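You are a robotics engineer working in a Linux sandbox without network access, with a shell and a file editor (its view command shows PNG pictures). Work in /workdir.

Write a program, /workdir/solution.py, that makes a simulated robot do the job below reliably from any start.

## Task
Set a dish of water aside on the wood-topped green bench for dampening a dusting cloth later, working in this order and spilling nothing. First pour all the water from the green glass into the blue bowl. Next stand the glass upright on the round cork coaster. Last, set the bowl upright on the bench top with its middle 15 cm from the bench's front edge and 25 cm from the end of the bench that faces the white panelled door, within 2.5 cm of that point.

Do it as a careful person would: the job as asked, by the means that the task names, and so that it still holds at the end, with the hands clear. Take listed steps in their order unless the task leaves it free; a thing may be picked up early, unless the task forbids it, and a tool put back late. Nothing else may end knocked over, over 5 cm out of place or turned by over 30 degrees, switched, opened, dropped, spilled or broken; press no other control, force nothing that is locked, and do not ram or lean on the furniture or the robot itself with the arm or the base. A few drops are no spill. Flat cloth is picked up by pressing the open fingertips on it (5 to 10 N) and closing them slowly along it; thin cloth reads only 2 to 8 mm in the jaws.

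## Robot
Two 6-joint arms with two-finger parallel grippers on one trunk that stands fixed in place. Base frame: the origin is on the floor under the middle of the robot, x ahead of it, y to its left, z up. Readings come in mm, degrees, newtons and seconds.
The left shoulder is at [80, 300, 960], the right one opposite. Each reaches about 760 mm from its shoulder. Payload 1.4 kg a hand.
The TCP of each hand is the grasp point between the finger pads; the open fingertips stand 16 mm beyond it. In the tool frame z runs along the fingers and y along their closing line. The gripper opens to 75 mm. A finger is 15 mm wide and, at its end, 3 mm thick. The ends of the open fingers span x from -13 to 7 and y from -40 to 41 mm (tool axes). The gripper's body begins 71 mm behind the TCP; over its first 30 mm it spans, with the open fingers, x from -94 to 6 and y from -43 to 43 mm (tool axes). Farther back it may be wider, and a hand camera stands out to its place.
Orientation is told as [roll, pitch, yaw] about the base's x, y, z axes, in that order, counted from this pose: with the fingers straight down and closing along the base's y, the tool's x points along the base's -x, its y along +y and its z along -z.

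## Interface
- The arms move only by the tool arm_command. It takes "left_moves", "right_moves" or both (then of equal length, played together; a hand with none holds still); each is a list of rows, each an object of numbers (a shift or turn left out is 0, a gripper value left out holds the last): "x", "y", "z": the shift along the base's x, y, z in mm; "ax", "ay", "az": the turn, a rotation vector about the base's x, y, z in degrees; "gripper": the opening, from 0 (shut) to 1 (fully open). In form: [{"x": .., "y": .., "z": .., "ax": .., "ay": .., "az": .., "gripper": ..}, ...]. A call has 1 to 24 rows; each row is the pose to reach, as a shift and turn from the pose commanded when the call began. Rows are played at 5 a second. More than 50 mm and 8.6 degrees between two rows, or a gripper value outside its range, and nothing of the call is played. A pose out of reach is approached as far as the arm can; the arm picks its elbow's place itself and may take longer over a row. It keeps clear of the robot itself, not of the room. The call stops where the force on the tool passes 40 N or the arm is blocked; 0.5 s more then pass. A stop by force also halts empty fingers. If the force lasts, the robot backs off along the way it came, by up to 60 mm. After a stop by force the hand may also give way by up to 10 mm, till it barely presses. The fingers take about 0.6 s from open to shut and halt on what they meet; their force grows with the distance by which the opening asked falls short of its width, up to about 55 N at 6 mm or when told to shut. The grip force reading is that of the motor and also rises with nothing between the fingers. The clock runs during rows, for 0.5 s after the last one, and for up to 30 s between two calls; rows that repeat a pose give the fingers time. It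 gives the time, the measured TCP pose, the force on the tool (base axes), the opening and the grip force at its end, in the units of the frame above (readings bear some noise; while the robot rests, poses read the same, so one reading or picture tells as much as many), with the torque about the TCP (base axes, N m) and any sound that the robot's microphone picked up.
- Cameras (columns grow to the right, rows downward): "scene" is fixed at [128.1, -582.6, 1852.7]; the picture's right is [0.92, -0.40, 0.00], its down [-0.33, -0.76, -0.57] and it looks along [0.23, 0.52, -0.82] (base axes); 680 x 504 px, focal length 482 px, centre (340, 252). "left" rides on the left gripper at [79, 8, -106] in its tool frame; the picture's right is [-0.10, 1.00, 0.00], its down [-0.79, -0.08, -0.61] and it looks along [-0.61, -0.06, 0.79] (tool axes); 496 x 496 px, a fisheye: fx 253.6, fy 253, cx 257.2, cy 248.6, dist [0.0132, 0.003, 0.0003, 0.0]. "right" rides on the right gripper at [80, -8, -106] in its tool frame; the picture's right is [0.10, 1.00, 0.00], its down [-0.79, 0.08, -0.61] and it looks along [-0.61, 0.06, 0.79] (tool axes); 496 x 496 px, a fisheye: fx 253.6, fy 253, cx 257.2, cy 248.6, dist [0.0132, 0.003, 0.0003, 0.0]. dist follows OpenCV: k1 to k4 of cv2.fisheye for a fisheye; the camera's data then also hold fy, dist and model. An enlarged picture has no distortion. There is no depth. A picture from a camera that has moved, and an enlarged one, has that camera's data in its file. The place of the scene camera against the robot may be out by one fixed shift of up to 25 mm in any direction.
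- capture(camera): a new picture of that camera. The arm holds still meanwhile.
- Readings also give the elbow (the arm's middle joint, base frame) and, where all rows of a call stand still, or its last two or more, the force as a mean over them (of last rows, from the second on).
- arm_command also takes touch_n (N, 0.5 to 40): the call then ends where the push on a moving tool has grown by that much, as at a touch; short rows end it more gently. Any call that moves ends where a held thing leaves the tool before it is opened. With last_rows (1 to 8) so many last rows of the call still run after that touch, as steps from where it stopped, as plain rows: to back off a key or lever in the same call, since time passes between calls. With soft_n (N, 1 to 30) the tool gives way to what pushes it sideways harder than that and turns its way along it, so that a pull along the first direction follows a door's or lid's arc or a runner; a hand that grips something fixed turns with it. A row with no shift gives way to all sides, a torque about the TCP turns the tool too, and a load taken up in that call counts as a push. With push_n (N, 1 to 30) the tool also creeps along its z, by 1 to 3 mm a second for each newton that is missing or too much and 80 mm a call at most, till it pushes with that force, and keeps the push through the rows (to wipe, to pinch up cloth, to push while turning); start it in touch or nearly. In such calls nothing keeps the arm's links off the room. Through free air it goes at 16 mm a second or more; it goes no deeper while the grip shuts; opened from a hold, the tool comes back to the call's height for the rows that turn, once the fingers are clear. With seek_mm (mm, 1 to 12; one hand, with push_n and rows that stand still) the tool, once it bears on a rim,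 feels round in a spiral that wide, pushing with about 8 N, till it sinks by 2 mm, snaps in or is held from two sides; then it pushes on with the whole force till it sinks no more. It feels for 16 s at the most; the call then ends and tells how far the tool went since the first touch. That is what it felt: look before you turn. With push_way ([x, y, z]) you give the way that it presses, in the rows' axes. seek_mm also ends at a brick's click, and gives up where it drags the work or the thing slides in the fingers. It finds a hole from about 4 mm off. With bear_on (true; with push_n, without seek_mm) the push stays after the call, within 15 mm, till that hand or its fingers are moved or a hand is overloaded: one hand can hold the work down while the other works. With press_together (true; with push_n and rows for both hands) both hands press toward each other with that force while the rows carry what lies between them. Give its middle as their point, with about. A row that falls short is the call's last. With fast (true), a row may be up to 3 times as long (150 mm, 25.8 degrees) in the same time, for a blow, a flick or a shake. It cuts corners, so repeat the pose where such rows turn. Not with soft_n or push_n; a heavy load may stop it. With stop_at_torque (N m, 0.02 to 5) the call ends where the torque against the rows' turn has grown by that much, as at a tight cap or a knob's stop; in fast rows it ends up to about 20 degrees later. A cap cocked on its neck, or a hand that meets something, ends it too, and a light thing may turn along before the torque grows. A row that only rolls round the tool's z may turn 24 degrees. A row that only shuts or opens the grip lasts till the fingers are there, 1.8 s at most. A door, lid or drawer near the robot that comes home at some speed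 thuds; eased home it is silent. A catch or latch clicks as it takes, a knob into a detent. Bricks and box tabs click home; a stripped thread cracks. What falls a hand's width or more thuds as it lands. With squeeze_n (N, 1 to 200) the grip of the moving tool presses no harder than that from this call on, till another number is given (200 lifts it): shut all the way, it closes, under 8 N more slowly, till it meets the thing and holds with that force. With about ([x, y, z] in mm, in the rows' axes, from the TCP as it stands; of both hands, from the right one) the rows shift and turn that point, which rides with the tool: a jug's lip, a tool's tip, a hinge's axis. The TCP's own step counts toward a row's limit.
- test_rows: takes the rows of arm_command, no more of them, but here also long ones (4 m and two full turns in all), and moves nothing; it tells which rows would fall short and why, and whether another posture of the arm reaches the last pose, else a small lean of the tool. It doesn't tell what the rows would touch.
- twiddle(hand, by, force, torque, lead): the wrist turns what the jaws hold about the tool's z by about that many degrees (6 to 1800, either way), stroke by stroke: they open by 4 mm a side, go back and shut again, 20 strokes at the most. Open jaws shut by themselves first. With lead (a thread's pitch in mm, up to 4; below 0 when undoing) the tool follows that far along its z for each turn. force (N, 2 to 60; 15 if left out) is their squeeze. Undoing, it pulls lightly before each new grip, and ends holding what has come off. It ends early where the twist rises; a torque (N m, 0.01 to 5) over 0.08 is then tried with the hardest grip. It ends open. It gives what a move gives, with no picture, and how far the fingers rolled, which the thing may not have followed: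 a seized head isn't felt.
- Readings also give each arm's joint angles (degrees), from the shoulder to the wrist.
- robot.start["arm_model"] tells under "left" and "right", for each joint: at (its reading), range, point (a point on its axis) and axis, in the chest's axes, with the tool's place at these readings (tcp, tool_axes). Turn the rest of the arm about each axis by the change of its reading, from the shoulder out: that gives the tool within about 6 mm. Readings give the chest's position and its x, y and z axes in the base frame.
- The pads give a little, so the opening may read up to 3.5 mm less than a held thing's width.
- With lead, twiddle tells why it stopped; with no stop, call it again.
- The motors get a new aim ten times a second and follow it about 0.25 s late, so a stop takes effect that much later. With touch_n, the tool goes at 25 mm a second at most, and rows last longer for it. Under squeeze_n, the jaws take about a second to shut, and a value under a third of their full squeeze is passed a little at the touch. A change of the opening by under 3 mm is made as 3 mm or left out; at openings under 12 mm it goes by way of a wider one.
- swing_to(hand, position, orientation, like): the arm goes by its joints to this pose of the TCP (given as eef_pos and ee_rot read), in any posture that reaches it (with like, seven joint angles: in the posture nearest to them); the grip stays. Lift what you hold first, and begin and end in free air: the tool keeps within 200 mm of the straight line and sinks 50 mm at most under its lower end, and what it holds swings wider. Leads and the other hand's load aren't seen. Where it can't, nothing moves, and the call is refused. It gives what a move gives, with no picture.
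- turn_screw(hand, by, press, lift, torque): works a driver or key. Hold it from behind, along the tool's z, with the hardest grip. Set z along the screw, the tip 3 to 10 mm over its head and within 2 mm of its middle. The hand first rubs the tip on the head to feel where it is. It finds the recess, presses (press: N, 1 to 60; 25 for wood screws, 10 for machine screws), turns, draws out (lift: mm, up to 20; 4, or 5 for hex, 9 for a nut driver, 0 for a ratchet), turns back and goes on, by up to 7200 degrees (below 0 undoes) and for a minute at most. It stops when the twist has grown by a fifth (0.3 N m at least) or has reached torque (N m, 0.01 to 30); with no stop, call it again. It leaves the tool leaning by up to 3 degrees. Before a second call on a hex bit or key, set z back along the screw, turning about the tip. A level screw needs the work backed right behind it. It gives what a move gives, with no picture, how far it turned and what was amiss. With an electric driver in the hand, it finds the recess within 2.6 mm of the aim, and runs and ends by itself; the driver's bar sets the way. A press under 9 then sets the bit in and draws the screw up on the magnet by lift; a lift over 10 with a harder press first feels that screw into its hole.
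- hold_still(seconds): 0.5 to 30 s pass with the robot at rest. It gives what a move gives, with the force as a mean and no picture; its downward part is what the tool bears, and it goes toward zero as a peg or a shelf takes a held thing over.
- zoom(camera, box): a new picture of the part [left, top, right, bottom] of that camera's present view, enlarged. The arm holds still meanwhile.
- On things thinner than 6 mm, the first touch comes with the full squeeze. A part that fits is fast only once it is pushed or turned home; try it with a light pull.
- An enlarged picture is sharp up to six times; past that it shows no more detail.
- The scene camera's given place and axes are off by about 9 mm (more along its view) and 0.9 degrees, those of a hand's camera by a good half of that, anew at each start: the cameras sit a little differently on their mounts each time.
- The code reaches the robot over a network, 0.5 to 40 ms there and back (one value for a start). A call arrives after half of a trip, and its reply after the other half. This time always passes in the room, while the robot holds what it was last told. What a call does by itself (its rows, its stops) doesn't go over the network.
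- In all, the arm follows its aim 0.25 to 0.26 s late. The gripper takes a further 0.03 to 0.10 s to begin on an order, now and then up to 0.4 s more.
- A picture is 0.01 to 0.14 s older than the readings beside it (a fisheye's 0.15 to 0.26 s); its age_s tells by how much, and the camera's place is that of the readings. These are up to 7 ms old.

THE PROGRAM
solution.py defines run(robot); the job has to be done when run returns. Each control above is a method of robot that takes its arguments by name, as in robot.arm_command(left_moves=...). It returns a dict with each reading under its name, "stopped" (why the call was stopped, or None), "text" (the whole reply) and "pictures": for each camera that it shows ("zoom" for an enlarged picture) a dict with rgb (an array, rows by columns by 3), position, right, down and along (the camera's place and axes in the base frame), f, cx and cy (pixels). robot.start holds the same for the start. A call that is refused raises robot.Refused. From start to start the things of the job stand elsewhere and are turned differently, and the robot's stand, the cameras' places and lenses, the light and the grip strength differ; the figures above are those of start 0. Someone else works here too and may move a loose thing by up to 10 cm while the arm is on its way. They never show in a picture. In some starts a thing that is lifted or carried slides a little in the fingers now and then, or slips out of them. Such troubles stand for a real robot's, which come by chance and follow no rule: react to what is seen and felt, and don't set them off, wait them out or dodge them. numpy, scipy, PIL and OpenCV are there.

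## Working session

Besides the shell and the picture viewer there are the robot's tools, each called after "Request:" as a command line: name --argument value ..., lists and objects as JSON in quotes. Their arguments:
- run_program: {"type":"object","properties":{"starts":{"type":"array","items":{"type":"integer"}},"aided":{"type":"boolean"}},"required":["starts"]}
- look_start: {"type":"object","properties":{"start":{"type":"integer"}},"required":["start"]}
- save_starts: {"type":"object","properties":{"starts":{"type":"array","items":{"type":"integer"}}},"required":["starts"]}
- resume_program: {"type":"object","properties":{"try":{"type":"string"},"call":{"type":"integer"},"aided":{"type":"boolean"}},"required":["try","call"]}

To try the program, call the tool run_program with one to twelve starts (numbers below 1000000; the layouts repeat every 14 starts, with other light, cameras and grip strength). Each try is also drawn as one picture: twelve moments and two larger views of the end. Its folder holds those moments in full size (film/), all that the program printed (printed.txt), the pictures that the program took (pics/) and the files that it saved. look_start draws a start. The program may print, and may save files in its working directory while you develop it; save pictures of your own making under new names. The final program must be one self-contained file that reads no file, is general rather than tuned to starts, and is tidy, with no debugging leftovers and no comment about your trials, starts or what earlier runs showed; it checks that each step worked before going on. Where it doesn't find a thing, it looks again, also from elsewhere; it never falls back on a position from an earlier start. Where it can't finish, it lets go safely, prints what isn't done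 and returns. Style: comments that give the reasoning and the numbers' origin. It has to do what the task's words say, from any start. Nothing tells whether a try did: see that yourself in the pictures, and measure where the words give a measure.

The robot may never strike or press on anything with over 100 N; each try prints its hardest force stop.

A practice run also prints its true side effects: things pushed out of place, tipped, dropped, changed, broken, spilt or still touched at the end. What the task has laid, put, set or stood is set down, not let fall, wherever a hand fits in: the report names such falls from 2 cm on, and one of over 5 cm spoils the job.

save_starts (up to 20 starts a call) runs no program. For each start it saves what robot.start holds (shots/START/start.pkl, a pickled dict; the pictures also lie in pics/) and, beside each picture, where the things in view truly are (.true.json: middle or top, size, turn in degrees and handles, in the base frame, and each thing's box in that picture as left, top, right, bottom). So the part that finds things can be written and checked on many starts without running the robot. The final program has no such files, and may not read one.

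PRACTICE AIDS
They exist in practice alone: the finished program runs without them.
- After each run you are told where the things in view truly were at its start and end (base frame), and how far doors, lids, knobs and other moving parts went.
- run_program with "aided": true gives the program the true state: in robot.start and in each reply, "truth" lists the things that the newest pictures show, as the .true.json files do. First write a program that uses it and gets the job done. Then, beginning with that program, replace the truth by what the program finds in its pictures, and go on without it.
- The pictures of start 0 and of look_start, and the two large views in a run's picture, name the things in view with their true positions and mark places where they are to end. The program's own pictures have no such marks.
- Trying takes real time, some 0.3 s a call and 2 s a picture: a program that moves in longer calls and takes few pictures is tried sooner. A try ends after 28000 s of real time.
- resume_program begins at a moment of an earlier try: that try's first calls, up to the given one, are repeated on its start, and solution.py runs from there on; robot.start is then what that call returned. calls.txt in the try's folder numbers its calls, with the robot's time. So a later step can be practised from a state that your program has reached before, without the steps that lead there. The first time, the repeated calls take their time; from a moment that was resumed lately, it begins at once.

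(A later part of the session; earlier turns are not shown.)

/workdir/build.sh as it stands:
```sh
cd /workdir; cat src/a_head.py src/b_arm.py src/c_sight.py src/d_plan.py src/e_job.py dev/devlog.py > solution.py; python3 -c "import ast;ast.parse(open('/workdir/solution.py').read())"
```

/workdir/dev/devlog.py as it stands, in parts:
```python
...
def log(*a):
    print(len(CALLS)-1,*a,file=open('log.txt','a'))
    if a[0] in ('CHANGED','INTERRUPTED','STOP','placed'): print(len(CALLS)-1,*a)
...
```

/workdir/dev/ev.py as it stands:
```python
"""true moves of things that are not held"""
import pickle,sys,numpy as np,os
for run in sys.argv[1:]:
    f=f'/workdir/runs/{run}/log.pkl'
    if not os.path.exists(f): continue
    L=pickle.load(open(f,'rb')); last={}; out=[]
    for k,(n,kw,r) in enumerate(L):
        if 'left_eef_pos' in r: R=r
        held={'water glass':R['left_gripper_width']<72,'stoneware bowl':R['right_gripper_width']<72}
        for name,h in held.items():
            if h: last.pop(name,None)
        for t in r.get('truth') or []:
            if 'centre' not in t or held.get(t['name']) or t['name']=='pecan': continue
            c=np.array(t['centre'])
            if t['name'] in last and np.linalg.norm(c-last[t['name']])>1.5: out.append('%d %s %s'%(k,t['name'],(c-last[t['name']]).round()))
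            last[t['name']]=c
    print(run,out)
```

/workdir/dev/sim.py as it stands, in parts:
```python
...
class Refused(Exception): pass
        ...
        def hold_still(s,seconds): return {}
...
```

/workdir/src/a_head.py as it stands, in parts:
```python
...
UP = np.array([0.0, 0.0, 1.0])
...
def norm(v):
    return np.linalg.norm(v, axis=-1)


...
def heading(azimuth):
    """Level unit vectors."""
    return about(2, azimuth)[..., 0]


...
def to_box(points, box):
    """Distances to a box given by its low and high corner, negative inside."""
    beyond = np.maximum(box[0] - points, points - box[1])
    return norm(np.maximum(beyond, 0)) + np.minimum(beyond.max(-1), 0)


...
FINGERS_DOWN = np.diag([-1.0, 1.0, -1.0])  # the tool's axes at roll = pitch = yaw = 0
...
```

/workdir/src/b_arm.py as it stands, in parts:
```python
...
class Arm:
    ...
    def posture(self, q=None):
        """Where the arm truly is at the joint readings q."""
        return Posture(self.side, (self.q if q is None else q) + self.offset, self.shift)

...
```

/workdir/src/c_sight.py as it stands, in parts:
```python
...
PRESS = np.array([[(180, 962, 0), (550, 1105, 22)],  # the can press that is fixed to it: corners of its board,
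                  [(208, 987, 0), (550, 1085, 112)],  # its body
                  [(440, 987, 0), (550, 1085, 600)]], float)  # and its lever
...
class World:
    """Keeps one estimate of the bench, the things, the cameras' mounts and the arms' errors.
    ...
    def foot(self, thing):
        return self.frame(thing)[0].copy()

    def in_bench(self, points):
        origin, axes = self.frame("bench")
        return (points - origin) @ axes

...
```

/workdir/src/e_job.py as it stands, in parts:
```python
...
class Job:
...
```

```bash
cd /workdir/dev && for r in 026_start249 026_start227 026_start237 026_start242; do echo == $r; grep -n "placed glass" ../runs/$r/log.txt | cut -d: -f1 | while read n; do sed -n "$((n-12)),$((n))p" ../runs/$r/log.txt | cut -c1-190; done; done; awk '$1>=48 && $1<=62' ../runs/026_start227/log.txt | cut -c1-150;  awk '$1>=76 && $1<=88' ../runs/026_start242/log.txt | cut -c1-150
```

```text
== 026_start249
95 look ('scene', 'left')  gla+[-5.7 2.9 1.2] H(h 100.5 dip 2.0 z 33.2 tilt 0.4) bow+[-3.7 2.5 0. ] can+[-5.4 0.6 0. ] coa+[-5.5 1.7 -0.3]
96 go left miss 5.3 -> 5.3 w 2.60 width 65.0
98 look ('scene', 'left')  gla+[-5.9 4.3 2.1] H(h 100.5 dip 1.8 z 32.1 tilt 0.5) bow+[-3.7 2.5 -0. ] can+[-5.4 0.6 -0. ] coa+[-5.4 1.7 -0.3]
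100 go left miss 10.4 -> 2.8 w 2.86 width 65.0
102 look ('scene', 'left')  gla+[-5.4 3.  2.3] H(h 100.3 dip 2.4 z 24.3 tilt 0.6) bow+[-3.7 2.5 -0. ] can+[-5.4 0.6 -0. ] coa+[-5.4 1.7 -0.3]
105 go left miss 20.3 -> 1.5 w 2.44 width 64.2
107 go left miss 16.1 -> 1.7 w 3.02 width 64.2
108 down [ 3.  -1.6 -4. ] 64.2
112 go left miss 10.1 -> 2.8 w 0.00 width 75.0
114 go left miss 1.4 -> 1.4 w 0.00 width 75.0
115 go left miss 3.3 -> 3.3 w 0.00 width 75.0
117 look_at left  gla+[-7.4 1.4 -0.5] bow+[-6.4 2.9 -0. ] can+[-8.4 1. -0. ] coa+[-8.4 2.3 -0.3]
117 placed glass [11.  -2.9  0. ]
== 026_start227
112 go left miss 5.1 -> 5.1 w 2.47 width 65.6
114 look ('scene', 'left')  gla+[-19.3 -1.4  2. ] H(h 93.2 dip 5.8 z 29.1 tilt 2.7) bow+[-16.2 -1.4 -0. ] can+[-16.3 -3.1 -0. ] coa+[-16.1 -0.8  0. ]
115 go left miss 3.7 -> 3.7 w 2.47 width 65.6
117 look ('scene', 'left')  gla+[-19.2 -1.8  2.7] H(h 93.1 dip 6.3 z 28.7 tilt 2.5) bow+[-16.3 -1.4  0. ] can+[-16.4 -3.1 -0. ] coa+[-16.2 -0.9 -0. ]
118 go left miss 5.4 -> 5.4 w 2.47 width 65.6
120 look ('scene', 'left')  gla+[-18.2 -0.7  2.2] H(h 93.1 dip 7.1 z 30.2 tilt 1.5) bow+[-16.2 -1.4 -0. ] can+[-16.4 -3.2  0. ] coa+[-16.3 -0.9 -0. ]
122 go left miss 3.2 -> 1.6 w 2.64 width 65.6
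124 go left miss 6.2 -> 0.7 w 2.45 width 65.6
125 down [4.  0.6 2.9] 65.6
128 go left miss 7.8 -> 7.8 w 0.00 width 75.0
131 go left miss 1.8 -> 1.8 w 0.00 width 75.0
133 look_at left  gla+[-17.6 -0.9 -0.5] bow+[-18.2 -0.9 -0. ] can+[-19.  -2.8 -0. ] coa+[-18.7 -0.4 -0.1]
133 placed glass [10.1 -0.5  0. ]
== 026_start237
60 go left miss 4.0 -> 4.0 w 2.60 width 65.5
62 look ('scene', 'left')  gla+[-6.7 -4.9 1.6] H(h 91.6 dip 6.8 z 26.6 tilt 0.7) bow+[-5.7 -5.2 -0. ] can+[-3.9 -6.1 0. ] coa+[-6.2 -6. -0.1]
63 go left miss 1.8 -> 1.8 w 2.60 width 65.5
65 look ('scene', 'left')  gla+[-7.1 -4.8 1.3] H(h 91.6 dip 6.9 z 25.3 tilt 0.6) bow+[-5.7 -5.2 -0. ] can+[-3.8 -6. -0. ] coa+[-6.1 -6. -0.1]
66 go left miss 5.4 -> 5.4 w 2.60 width 65.5
68 look ('scene', 'left')  gla+[-7.2 -5.1 1.7] H(h 91.4 dip 6.9 z 31.7 tilt 0.4) bow+[-5.6 -5.2 -0. ] can+[-3.8 -5.9 -0. ] coa+[-6. -5.9 -0.1]
70 go left miss 4.4 -> 1.0 w 2.49 width 65.5
71 go left miss 0.5 -> 0.5 w 2.49 width 65.5
72 down [ 3.2 -1.4  2.1] 65.5
75 go left miss 4.7 -> 4.7 w 0.00 width 75.1
78 go left miss 1.5 -> 1.5 w 0.00 width 75.1
80 look_at left  gla+[-8. -5.9 -0.5] bow+[-7.8 -4.5 -0. ] can+[-6.2 -5.5 -0. ] coa+[-8.4 -5.3 -0.1]
80 placed glass [ 7.4 -2.6  0. ]
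== 026_start242
85 stand glass spin 20.0 [-0.5 -0.  -0.9] [-18.   -0.1  -0. ] 1
87 go left miss 9.0 -> 2.1 w 2.37 width 66.3
89 look ('scene', 'left')  gla+[-9.5 2.7 1.1] H(h 102.9 dip 12.8 z 29.2 tilt 2.0) bow+[-9.3 3.5 -0. ] can+[-10.6  2.1  0. ] coa+[-10.1  2.6 -0.4]
90 go left miss 5.4 -> 5.4 w 2.37 width 66.3
92 look ('scene', 'left')  gla+[-4.8 4.2 -4.4] H(h 102.7 dip 10.7 z 17.6 tilt 1.2) bow+[-9.2 3.5 0. ] can+[-10.4  2.1 -0. ] coa+[-9.8 2.6 -0.4]
94 go left miss 22.8 -> 2.7 w 3.56 width 66.3
96 go left miss 4.8 -> 1.9 w 3.02 width 66.3
97 down [ 2.3  2.  -1.2] 66.3
101 go left miss 12.5 -> 1.7 w 0.00 width 75.0
103 go left miss 1.8 -> 1.8 w 0.00 width 75.0
104 go left miss 4.7 -> 4.7 w 0.00 width 75.0
106 look_at left  gla+[-13.4  3.5 -0.5] bow+[-12.1  4.6  0. ] can+[-13.9  3.5 -0. ] coa+[-13.2  4.1 -0.5]
106 placed glass [-9.2 -0.7  0. ]
50 go left miss 2.4 -> 1.6 w 0.00 width 75.0
51 look ('left',)  gla+[-8.8 -6.8 -0. ] bow-[-9. -4.1 -0. ] can-[-8.1 -5.8 -0. ] coa-[-7.8 -3.3 -0. ]
52 shut 64.5
54 lift miss 4.2 -> 1.9 w 2.90 64.3
56 look ('left', 'scene')  gla+[-9.4 -6.5 1. ] H(h 93.2 dip 8.3 z 21.0 tilt 2.3) bow+[-9. -4.1 -0. ] can+[-8.2 -5.7 -0. ] coa+[-7.8 -3.3 -0. ]
56 pour -95.0 -50.0 20.0 1
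57 go left miss 5.8 -> 5.8 w 2.90 width 65.9
59 look ('scene', 'left')  gla+[-19.2 -5.3 -5. ] H(h 124.8 dip 0.0 z -3.5 tilt 7.0) bow+[-9. -4. 0.] can+[-8.2 -5.6 -0. ] coa+[-7.9 -3.3 -0. ]
59 INTERRUPTED the glass has slid too far in the fingers
62 down [ 1.7 -1.  -1.7] 65.9
76 go left miss 2.3 -> 2.3 w 2.92 width 66.3
78 look ('scene', 'left')  gla+[-9.9 4.3 1.4] H(h 103.3 dip 6.9 z 28.4 tilt 1.2) bow+[-9.3 3.4 -0. ] can+[-10.6  1.9  0. ] coa+[-10.2  2.4 -0.4]
79 go left miss 3.7 -> 3.7 w 2.92 width 66.3
81 look ('scene', 'left')  gla+[-10.9  2.2  1.3] H(h 103.6 dip 7.3 z 31.4 tilt 2.1) bow+[-9.4 3.5 -0. ] can+[-10.6  1.9  0. ] coa+[-10.2  2.4 -0.4]
83 go left miss 12.2 -> 4.9 w 2.70 width 66.3
85 look ('scene', 'left')  gla+[-12.3  2.6  1.5] H(h 102.2 dip 10.8 z 35.8 tilt 6.0) bow+[-9.3 3.5 0. ] can+[-10.6  2.  -0. ] coa+[-10.1  2.5 -0.4]
85 CHANGED the glass has slid in the fingers
85 stand glass spin 20.0 [-0.5 -0.  -0.9] [-18.   -0.1  -0. ] 1
87 go left miss 9.0 -> 2.1 w 2.37 width 66.3
```

```bash
cd /workdir/dev && cat > pd.py <<'E'
"""true path of the glass during its last put-down"""
import pickle,sys,numpy as np,re
np.set_printoptions(precision=1,suppress=True,linewidth=200)
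for run in sys.argv[1:]:
    L=pickle.load(open(f'../runs/{run}/log.pkl','rb')); lines=open(f'../runs/{run}/log.txt').read().split('\n')
    p=[int(l.split()[0]) for l in lines if 'placed glass' in l][0]; d=max(int(l.split()[0]) for l in lines if ' down ' in l and int(l.split()[0])<p)
    co=None; out=[]
    for k,(n,kw,r) in enumerate(L[:d+5]):
        for t in r.get('truth') or []:
            if 'coaster' in t['name']: co=np.array(t['centre'])
        if k>=d-4 and n!='capture':
            for t in r.get('truth') or []:
                if 'glass' in t['name']: out.append('%d%s:%s t%d'%(k,'D' if k==d else '',(np.array(t['centre'])-co-[0,0,68]).astype(int),t['tilt']))
    print(run,' '.join(out))
E
python3 pd.py $(ls ../runs | grep 026_)
```

```text
026_start109 85:[-1 -2  9] t1 86:[-1 -2 10] t2 87:[ 0 -2  1] t2 88:[ 0 -2  2] t2 89D:[ 1 -1  1] t3 90:[ 1 -1  1] t3 91:[ 5 -3  0] t0 92:[ 5 -3  0] t0 93:[ 5 -3  0] t0
026_start227 121:[ 2 -1 17] t3 122:[ 3  0 20] t4 123:[2 1 9] t4 124:[2 0 3] t4 125D:[4 0 2] t4 126:[4 0 2] t4 127:[9 0 0] t0 128:[9 0 0] t0
026_start232 90:[ 1 -1 24] t2 91:[ 1 -1 23] t1 92:[ 1 -1  8] t1 93D:[0 0 1] t1 94:[0 0 1] t1 95:[1 0 0] t0 96:[1 0 0] t0
026_start233 66:[ 0 -1 20] t1 67:[ 0 -1  4] t1 68D:[ 2 -1  1] t2 69:[ 2 -1  1] t2 70:[5 0 0] t0 71:[5 0 0] t0
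026_start234 67:[ 0  0 27] t2 68:[-1 -1 23] t2 69:[ 0 -1  5] t2 70D:[-1  0  1] t2 71:[-1  0  1] t2 72:[ 1 -1  0] t0 73:[ 1 -1  0] t0
026_start235 79:[-5 -2  2] t2 80:[-6 -1  1] t1 81:[-3 -2  1] t2 82:[-5 -1  0] t1 83D:[-1 -1  0] t1 84:[-1 -2  0] t1 85:[ 0 -2  0] t0 86:[ 0 -2  0] t0 87:[ 0 -2  0] t0
026_start236 75:[ 0 -3 21] t3 76:[ 0 -3  8] t3 77:[ 1 -3  7] t3 78:[ 1 -2  2] t3 79D:[ 2 -2  1] t3 80:[ 2 -2  1] t3 81:[ 6 -3  0] t0 82:[ 6 -3  0] t0
026_start237 69:[ 1 -1 24] t4 70:[ 2 -2 21] t4 71:[ 1 -2  4] t3 72D:[ 3 -2  1] t4 73:[ 3 -2  2] t4 74:[ 7 -2  0] t0 75:[ 7 -2  0] t0
026_start238 73:[ 0 -1 19] t2 74:[0 0 7] t2 75D:[1 0 1] t3 76:[1 0 1] t3 77:[4 1 0] t0 78:[4 1 0] t0
026_start241 86:[-1 -2 23] t1 87:[-1 -2 23] t1 88:[-1 -2  7] t1 89D:[-1 -2  1] t2 90:[-1 -2  1] t2 91:[ 2 -2  0] t0 92:[ 2 -2  0] t0 93:[ 2 -2  0] t0
026_start242 93:[-26  -2   4] t3 94:[-22  -3  19] t5 95:[-16  -2   2] t4 96:[-19  -1   8] t4 97D:[-15  -1   2] t5 98:[-15  -1   2] t5 99:[-9  0  0] t0 100:[-9  0  0] t0 101:[-9  0  0] t0
026_start249 104:[-1 -2 21] t5 105:[-1 -2 25] t5 106:[ 1 -2 27] t6 107:[ 1 -2 10] t5 108D:[ 3 -1  2] t6 109:[ 3 -1  2] t6 110:[10 -2  0] t0 111:[10 -2  0] t0 112:[10 -2  0] t0
```

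```bash
cd /workdir/dev && cat > osc.py <<'E'
import pickle,sys
for f in ('a_head','b_arm'): exec(open(f'/workdir/src/{f}.py').read())
np.set_printoptions(precision=1,suppress=True,linewidth=200)
L=pickle.load(open(f'../runs/{sys.argv[1]}/log.pkl','rb'))
for k in range(int(sys.argv[2]),int(sys.argv[3])+1):
    n,kw,r=L[k]; g=[t for t in r.get('truth') or [] if 'glass' in t['name']]; g=(g[0]['centre'],g[0]['tilt']) if g else None
    if n=='capture':
        p=r['pictures'].get('left'); print(k,'   capture',np.array(p['position']) if p else '',g); continue
    print(k,r['time_s'],r['left_eef_pos'],'F',r['left_force'],'q',np.array(r['left_joint angles'])[[1,3,4]],g,'rows z',[round(m.get('z',0),1) for m in kw.get('left_moves',[])],'x',round(kw['left_moves'][-1].get('x',0),1))
E
python3 osc.py 026_start249 96 110; echo; python3 osc.py 026_start242 86 98
```

```text
96 169.1 [757.2, 157.6, 1042.7] F [-1.9, -0.1, -2.3] q [ 50.2  62.6 -22.3] ([760.0, 157.0, 995.0], 3) rows z [4.1, 0.4, -0.5, -0.1, 0.3, 0.6, 0.9, 1.1, 1.2, 1.2, 2.6] x 46.8
97    capture  ([760.0, 157.0, 995.0], 3)
98    capture [654.3 184.5 962.2] ([760.0, 157.0, 995.0], 3)
99 176.1 [805.5, 201.7, 1048.7] F [6.6, -0.7, -0.5] q [66.9 29.9 -6.5] ([808.0, 202.0, 1001.0], 4) rows z [3.1, 0.6, -0.9, -0.7, -0.5, -0.3, -0.1, 0.0, 0.2, 0.2, 0.4, 0.4, 0.4, 0.4, 0.4, 2.0] x 45.7
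100 177.2 [806.0, 201.1, 1035.7] F [4.1, -1.5, 0.5] q [67.2 31.4 -7.5] ([809.0, 203.0, 988.0], 3) rows z [-6.8, -6.8, -7.8] x 0.1
101    capture  ([809.0, 203.0, 988.0], 3)
102    capture [698.7 207.9 955.7] ([808.0, 203.0, 987.0], 3)
103 182.4 [805.6, 203.2, 1019.3] F [-1.2, 0.3, -4.8] q [66.9 35.  -9.7] ([807.0, 204.0, 977.0], 4) rows z [0.6, 2.3, 3.1, 3.1, 1.5] x 0.0
104 183.7 [804.4, 202.4, 1036.0] F [19.6, -3.1, -1.3] q [65.8 34.5 -9.6] ([807.0, 204.0, 992.0], 5) rows z [24.1, 24.1, 16.8] x -1.1
105 184.8 [804.5, 203.4, 1038.6] F [0.3, -0.3, -2.9] q [65.8 34.1 -9.2] ([807.0, 204.0, 996.0], 5) rows z [-0.4, -0.4, 1.2] x 0.8
106 186.7 [806.0, 203.8, 1039.7] F [7.3, -2.1, -0.8] q [ 66.1  34.4 -10.9] ([809.0, 204.0, 998.0], 6) rows z [-9.4, -15.9, -20.8, -23.2, -23.2, -15.9] x 1.3
107 187.8 [806.1, 202.3, 1022.5] F [0.8, -0.2, -2.4] q [ 66.2  37.2 -13.2] ([809.0, 204.0, 981.0], 5) rows z [-15.2, -15.2, -10.7] x 0.1
108 190.4 [807.4, 201.9, 1013.0] F [-4.3, 0.8, 1.5] q [ 66.8  38.7 -15.8] ([811.0, 205.0, 973.0], 6) rows z [-5.2, -13.0, -20.3, -27.8, -35.5, -43.4, -51.4, -59.7, -59.7, -53.6] x -0.7
109 191.6 [807.5, 202.7, 1013.9] F [-7.7, 1.4, -1.9] q [ 66.7  38.7 -15.8] ([811.0, 205.0, 973.0], 6) rows z [12.6, 12.6, 12.6] x 1.0
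110 193.5 [807.6, 202.8, 1014.0] F [-0.1, 0.2, -0.2] q [ 66.8  38.7 -15.7] ([818.0, 204.0, 971.0], 0) rows z [0, 0] x 0

86 163.2 [771.4, 226.1, 1061.4] F [-10.6, 1.5, -2.8] q [53.8 46.  -3. ] ([782.0, 228.0, 1005.0], 5) rows z [3.2, 3.2, 3.2, 3.2, 3.2, 3.1, 2.9, 2.2, 1.4, 0.6, -0.3, -0.9, -1.2, -1.2, 0.2] x 24.0
87 164.3 [772.0, 225.9, 1050.4] F [8.5, -0.8, 1.1] q [54.3 46.7 -3.4] ([781.0, 228.0, 993.0], 4) rows z [-18.0, -18.0, -8.4] x 0.3
88    capture  ([781.0, 228.0, 993.0], 4)
89    capture [657.2 224.4 983.6] ([781.0, 228.0, 993.0], 4)
90 171.4 [787.4, 293.7, 1042.2] F [-10.8, 0.3, -2.7] q [67.7 22.4  8.9] ([788.0, 298.0, 981.0], 3) rows z [-2.3, -2.3, -3.3, -4.2, -4.9, -5.6, -6.1, -6.7, -7.0, -7.4, -7.7, -7.8, -7.8, -6.3] x 14.3
91    capture  ([788.0, 298.0, 982.0], 3)
92    capture [678.8 258.2 979.4] ([789.0, 298.0, 987.0], 4)
93 176.1 [789.1, 292.9, 1028.5] F [-15.9, 1.6, -3.3] q [69.9 19.8 10.7] ([788.0, 298.0, 975.0], 3) rows z [-6.0, -2.6, 0.7, 2.4, 2.4, 4.0] x 1.7
94 177.7 [789.8, 294.2, 1049.0] F [8.6, -1.3, -1.1] q [67.9 21.5  8.2] ([792.0, 297.0, 990.0], 5) rows z [31.9, 47.6, 47.6, 26.6, 5.6] x -0.8
95 180.4 [789.4, 293.8, 1030.6] F [15.8, -1.4, 0.6] q [65.1 31.   1.7] ([798.0, 298.0, 973.0], 4) rows z [14.0, 11.9, 8.5, 5.2, 2.9, 1.7, 26.6, 26.6, 5.5, -15.7] x 0.8
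96 182.0 [787.7, 296.0, 1035.6] F [-5.6, -0.3, -3.2] q [64.6 30.7  2.7] ([795.0, 299.0, 979.0], 4) rows z [20.9, 44.5, 44.5, 23.3, 2.2] x -0.8
97 184.5 [789.7, 295.5, 1028.6] F [7.9, -1.1, 2.3] q [64.4 33.6 -0.9] ([799.0, 299.0, 973.0], 5) rows z [12.1, 3.5, -0.6, -6.8, -12.9, -19.1, -25.2, -31.4, -31.4, -32.9] x -0.6
98 185.7 [790.1, 295.7, 1028.4] F [9.5, -1.1, 2.6] q [64.4 33.8 -1.3] ([799.0, 299.0, 973.0], 5) rows z [-1.3, -1.3, -1.3] x 0.6
```

```bash
cd /workdir/dev && cat > osc2.py <<'E'
import pickle,sys,glob
for f in ('a_head','b_arm'): exec(open(f'/workdir/src/{f}.py').read())
np.set_printoptions(precision=1,suppress=True,linewidth=200)
D=[]
for f in sorted(glob.glob('../runs/02[456]_*/log.pkl')):
    L=pickle.load(open(f,'rb')); R=L[0][2]; M={}
    def pose(r,h): return np.array(r[h+'_eef_pos']),Rotation.from_euler('xyz',r[h+'_ee_rot'],degrees=True).as_matrix()@FINGERS_DOWN
    for h in ('left','right'):
        t,A=pose(R,h); M[h]=(np.array(R['pictures'][h]['position'])-t)@A
    for n,kw,r in L[1:]:
        if 'left_eef_pos' in r: R=r
        elif kw['camera']!='scene':
            h=kw['camera']; t,A=pose(R,h); d=np.array(r['pictures'][h]['position'])-t-A@M[h]
            D.append((R[h+'_joint angles'][3],R[h+'_gripper_width']<72,norm(d),d[2]))
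D=np.array(D)
for held in (0,1):
    for a,b in ((0,25),(25,32),(32,40),(40,48),(48,56),(56,70),(70,100),(100,180)):
        s=D[(D[:,1]==held)&(D[:,0]>=a)&(D[:,0]<b)]
        if len(s): print(held,a,b,len(s),np.percentile(s[:,2],[50,90,100]))
E
python3 osc2.py
```

```text
0 0 25 2 [1.4 1.5 1.5]
0 25 32 6 [1.5 2.1 2.5]
0 32 40 4 [1.5 2.  2.1]
0 40 48 7 [1.3 2.  2.5]
0 48 56 19 [0.9 2.  2.4]
0 56 70 53 [1.1 2.5 2.9]
0 70 100 241 [1.2 2.3 3.4]
0 100 180 466 [1.6 2.9 3.8]
1 0 25 7 [1.9 3.5 3.7]
1 25 32 7 [2.9 3.8 4.2]
1 32 40 6 [2.6 3.1 3.3]
1 40 48 12 [2.  4.6 6.5]
1 48 56 17 [2.6 3.5 3.7]
1 56 70 39 [2.6 3.2 4.9]
1 70 100 144 [1.8 3.2 4. ]
1 100 180 287 [2.  3.  4.5]
```

```bash
cd /workdir && cp solution.py tmp/solution_dev_026.py && cat > solution.py <<'E'
def run(robot):
    def show(tag, r):
        g=[t for t in r.get('truth') or [] if 'glass' in t['name']]
        print(tag, r.get('time_s'), r.get('left_eef_pos'), r.get('left_force'), r.get('left_joint angles'), g and (g[0]['centre'], g[0]['tilt']))
    show('start', robot.start)
    for n in (1,1,2,1,3,1,2,4,1):
        show('rows %d'%n, robot.arm_command(left_moves=[{'z':0}]*n))
    for s in (0.5,0.6,0.7,0.8,2,0.5,0.65):
        show('hold %.2f'%s, robot.hold_still(seconds=s))
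E
```

```text
(no output)
```

Request:
resume_program --try "026_start249" --call 100 --aided true

```text
start 249: the program ran to its end; ended at 195 s after 16 calls; force stops 0; side effects: glass is still touched; picture: runs/027_start249/film.png
truly, at the start (base frame, mm): water glass middle [676.0, 105.0, 965.0], turned -14.0 degrees; stoneware bowl middle [540.0, -113.0, 931.0], turned 93.0 degrees; cork coaster middle [808.0, 206.0, 903.0], turned 40.0 degrees; utility bench top top [767.0, 380.0, 900.0], turned -90.0 degrees; empty can middle [600.0, 307.0, 961.0], turned -110.0 degrees; utility bench nut cupboard door middle [489.0, 379.0, 475.0], turned to 0.0 degrees (shut 0.0, open 100.0); utility bench cleaning cupboard door middle [489.0, -180.0, 475.0], turned to 0.0 degrees (shut 0.0, open 100.0)
truly, at the end (base frame, mm): water glass middle [808.0, 203.0, 986.0], turned 2.0 degrees; stoneware bowl middle [540.0, -113.0, 931.0], turned 93.0 degrees; cork coaster middle [808.0, 206.0, 903.0], turned 40.0 degrees; utility bench top top [767.0, 380.0, 900.0], turned -90.0 degrees; empty can middle [600.0, 307.0, 961.0], turned -110.0 degrees; can press ram middle [874.0, 550.0, 957.0], slid to -0.0 (shut -1.0, open 107.0); can press lever middle [970.0, 550.0, 1246.0], turned to -0.0 degrees (shut 0.0, open 80.0)
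truly, parts that move: utility bench nut cupboard door turns from 0 (shut) to 100 (open) degrees: 0 at the start, 0 to 0 on the way, 0 at the end; utility bench cleaning cupboard door turns from 0 (shut) to 100 (open) degrees: 0 at the start, 0 to 0 on the way, 0 at the end; can press ram slides from -1 (shut) to 107 (open) mm: -0 at the start, -0 to -0 on the way, -0 at the end; can press lever turns from 0 (shut) to 80 (open) degrees: -0 at the start, -0 to -0 on the way, -0 at the end
start 177.2 [805.8, 201.0, 1035.4] [3.5, -0.3, -0.5] [9.5, 67.2, 0.0, 31.4, -7.5, 99.6, 1.9] ([809.0, 203.0, 988.0], 3)
rows 1 177.9 [806.2, 201.6, 1034.8] [3.9, -0.5, -0.5] [9.5, 67.3, 0.0, 31.5, -7.5, 99.6, 1.9] ([808.0, 203.0, 987.0], 3)
rows 1 178.7 [806.2, 201.6, 1034.7] [4.4, -0.8, -0.5] [9.5, 67.3, 0.0, 31.5, -7.5, 99.6, 1.9] ([808.0, 203.0, 987.0], 3)
rows 2 179.6 [806.2, 201.6, 1034.6] [2.9, -1.5, -0.7] [9.5, 67.3, 0.0, 31.5, -7.5, 99.6, 1.9] ([808.0, 203.0, 987.0], 3)
rows 1 180.3 [806.2, 201.6, 1034.5] [3.6, -0.3, 0.0] [9.5, 67.3, 0.0, 31.5, -7.5, 99.6, 1.9] ([808.0, 203.0, 987.0], 3)
rows 3 181.4 [806.2, 201.6, 1034.4] [4.9, -1.5, -0.8] [9.5, 67.3, 0.0, 31.5, -7.5, 99.6, 1.9] ([808.0, 203.0, 987.0], 3)
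rows 1 182.2 [806.1, 201.6, 1034.4] [4.1, 0.3, -1.0] [9.5, 67.3, 0.0, 31.5, -7.5, 99.6, 1.9] ([808.0, 203.0, 987.0], 3)
rows 2 183.1 [806.1, 201.6, 1034.3] [4.8, -0.2, -0.5] [9.5, 67.3, 0.0, 31.6, -7.5, 99.6, 1.9] ([808.0, 203.0, 987.0], 3)
rows 4 184.4 [805.9, 201.6, 1034.1] [3.4, -0.1, -0.9] [9.5, 67.3, 0.0, 31.6, -7.5, 99.6, 1.9] ([808.0, 203.0, 987.0], 3)
rows 1 185.2 [805.9, 201.6, 1034.0] [4.5, -0.9, -0.7] [9.5, 67.3, 0.0, 31.6, -7.5, 99.6, 1.9] ([808.0, 203.0, 987.0], 3)
hold 0.50 186.2 [805.9, 201.6, 1033.9] [3.2, -0.9, -0.4] [9.5, 67.3, 0.0, 31.6, -7.5, 99.6, 1.9] ([808.0, 203.0, 986.0], 3)
hold 0.60 187.3 [805.9, 201.6, 1033.8] [4.5, -0.4, -0.3] [9.5, 67.3, 0.0, 31.6, -7.5, 99.6, 1.9] ([808.0, 203.0, 986.0], 3)
hold 0.70 188.5 [805.9, 201.6, 1033.7] [3.6, -0.2, -0.3] [9.5, 67.3, 0.0, 31.6, -7.5, 99.6, 1.9] ([808.0, 203.0, 986.0], 3)
hold 0.80 189.8 [805.9, 201.6, 1033.6] [2.8, -0.1, -0.3] [9.5, 67.3, 0.0, 31.6, -7.5, 99.6, 1.9] ([808.0, 203.0, 986.0], 3)
hold 2.00 192.3 [806.0, 201.5, 1033.7] [2.9, -1.3, -0.3] [9.5, 67.3, 0.0, 31.6, -7.5, 99.6, 1.9] ([808.0, 203.0, 986.0], 3)
hold 0.50 193.4 [806.0, 201.5, 1033.7] [2.9, -1.2, -0.1] [9.5, 67.3, 0.0, 31.7, -7.5, 99.6, 1.9] ([808.0, 203.0, 986.0], 3)
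hold 0.65 194.6 [806.0, 201.5, 1033.6] [3.1, -1.1, -1.6] [9.5, 67.3, 0.0, 31.7, -7.5, 99.6, 1.9] ([808.0, 203.0, 986.0], 3)
```

```bash
cd /workdir && sh build.sh && cd dev && python3 ev.py $(ls ../runs | grep "02[56]_"); cat chk.py | head -50
```

```text
025_start1 []
025_start109 []
025_start13 []
025_start212 []
025_start224 []
025_start225 []
025_start226 []
025_start227 ['99 cork coaster [22. 22.  0.]', '105 cork coaster [3. 2. 0.]', '137 cork coaster [2. 0. 0.]']
025_start228 []
025_start229 []
025_start230 []
025_start231 []
026_start109 []
026_start227 []
026_start232 []
026_start233 []
026_start234 []
026_start235 []
026_start236 []
026_start237 []
026_start238 []
026_start241 []
026_start242 []
026_start249 []
"""replay logs; report looks with errors or misses, and search score statistics"""
from rp import *
orig=World.search; rec=[]
def search(self,view,thing,prior):
    self.debug=None; r=orig(self,view,thing,prior)
    if self.debug is not None: rec.append((thing,self.debug))
    return r
World.search=search
for run in sys.argv[1:]:
    worst=[0]; low={}; sup={}; bias={}
    def each(k,w,T,view,pic):
        E={}
        for t in w.things:
            U=T.get(NAMES[t.name])
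            if t.known and U:
                f,ax=w.frame(t); E[t]=f+ax[:,2]*{'glass':65,'bowl':31,'can':61,'coaster':3}[t.name]-U['centre']
        m=np.median(list(E.values()),0) if E else 0
        bad=[t for t in E if norm(E[t]-m)>6 and t.seen]+[t for t in w.things if t.missed and not t.seen]
        if bad: print(run,line(k,w,T,view))
        for t,(feet,score,share) in rec:
            if t.holder or t not in E: continue
            d=norm((feet-w.foot(t)+E[t]-m)[:,:2]); near=d<20
            if share[np.argmin(d)]>.7: low.setdefault(t.name,[]).append((score[near].max(),k))
            low.setdefault(t.name+' false',[]).append((-(score[d>45].max(initial=0)-.5-.45*max(score[near].max(initial=0),(1-share[np.argmin(d)])/2)),k))
        for t in w.things:
            if t in w.stats[0]: bias.setdefault(t.name+view.camera[:1].replace('r','l'),[]).append(w.numbers(t.name+' outline')[0])
        for t,v in w.stats[0].items():
            if isinstance(t,Thing): sup.setdefault(t.name+('H' if t.holder else ''),[]).append(v)
        if w.stats[1] and k>2: print(run,k,view.camera,'moved',[(t.name,'%.2f'%w.stats[0][t]) for t in w.stats[1]])
        rec.clear()
    replay(run,each)
    if os.environ.get('V'):
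        print(run,{n:['%.2f@%d'%v for v in sorted(v)[:2]] for n,v in low.items()})
        print(run,'support',{n:np.percentile(v,[0,10,50]).round(2).tolist() for n,v in sup.items()})
        print(run,'bias',{n:np.percentile(v,[0,50,100]).round(1).tolist() for n,v in bias.items()})
    print(run,'done')
```

```bash
cd /workdir && cat > dev/shift.py <<'E'

PH={}
_look=World.look
def look(self,*cameras):
    t=PH.get('frozen')
    if t and min(norm(a.posture().tcp-self.foot(t)-60*UP) for a in self.arms.values())<PH['dist']:
        log('CHANGED','(unfrozen %s)'%t.name); PH['frozen']=t=None
    _look(self,*cameras)
    if t: t.seen=True
World.look=look
_search=World.search
World.search=lambda self,view,thing,prior: False if PH.get('frozen') is thing else _search(self,view,thing,prior)
_persist=Job.persist
def persist(self,step):
    w=self.world
    if 'rng' not in PH:
        rng=PH['rng']=np.random.default_rng(int(self.link.robot.start['pictures']['scene']['rgb'].sum()))
        PH['when']={'pour':rng.choice(['glass','glass','bowl','can']),'stand_glass':'coaster','set_bowl':'bowl'}
    name=PH['when'].get(step.__name__); rng=PH['rng']
    if name:
        if PH.get('frozen'): PH['frozen']=None; w.look('scene')
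        t=getattr(w,name); real=w.foot(t)
        for _ in range(200):
            p=real+heading(rng.uniform(0,360))*rng.uniform(40,100); b=w.in_bench(p)
            if b[0]<t.radius+10 or to_box(b,PRESS[0])<t.radius+10 or norm(p[:2]-(80,300))>730: continue
            if any(norm((p-w.foot(o))[:2])<t.radius+o.radius+15 for o in w.things if o is not t): continue
            w.belief.mean[w.belief.index[name][:2]]=p[:2]; PH.update(frozen=t,dist=rng.uniform(150,260)); log('CHANGED','(%s believed off by %s till %.0f)'%(name,(p-real)[:2],PH['dist'])); break
    return _persist(self,step)
Job.persist=persist
E
sh build.sh && cat dev/shift.py >> solution.py
```

```text
(no output)
```

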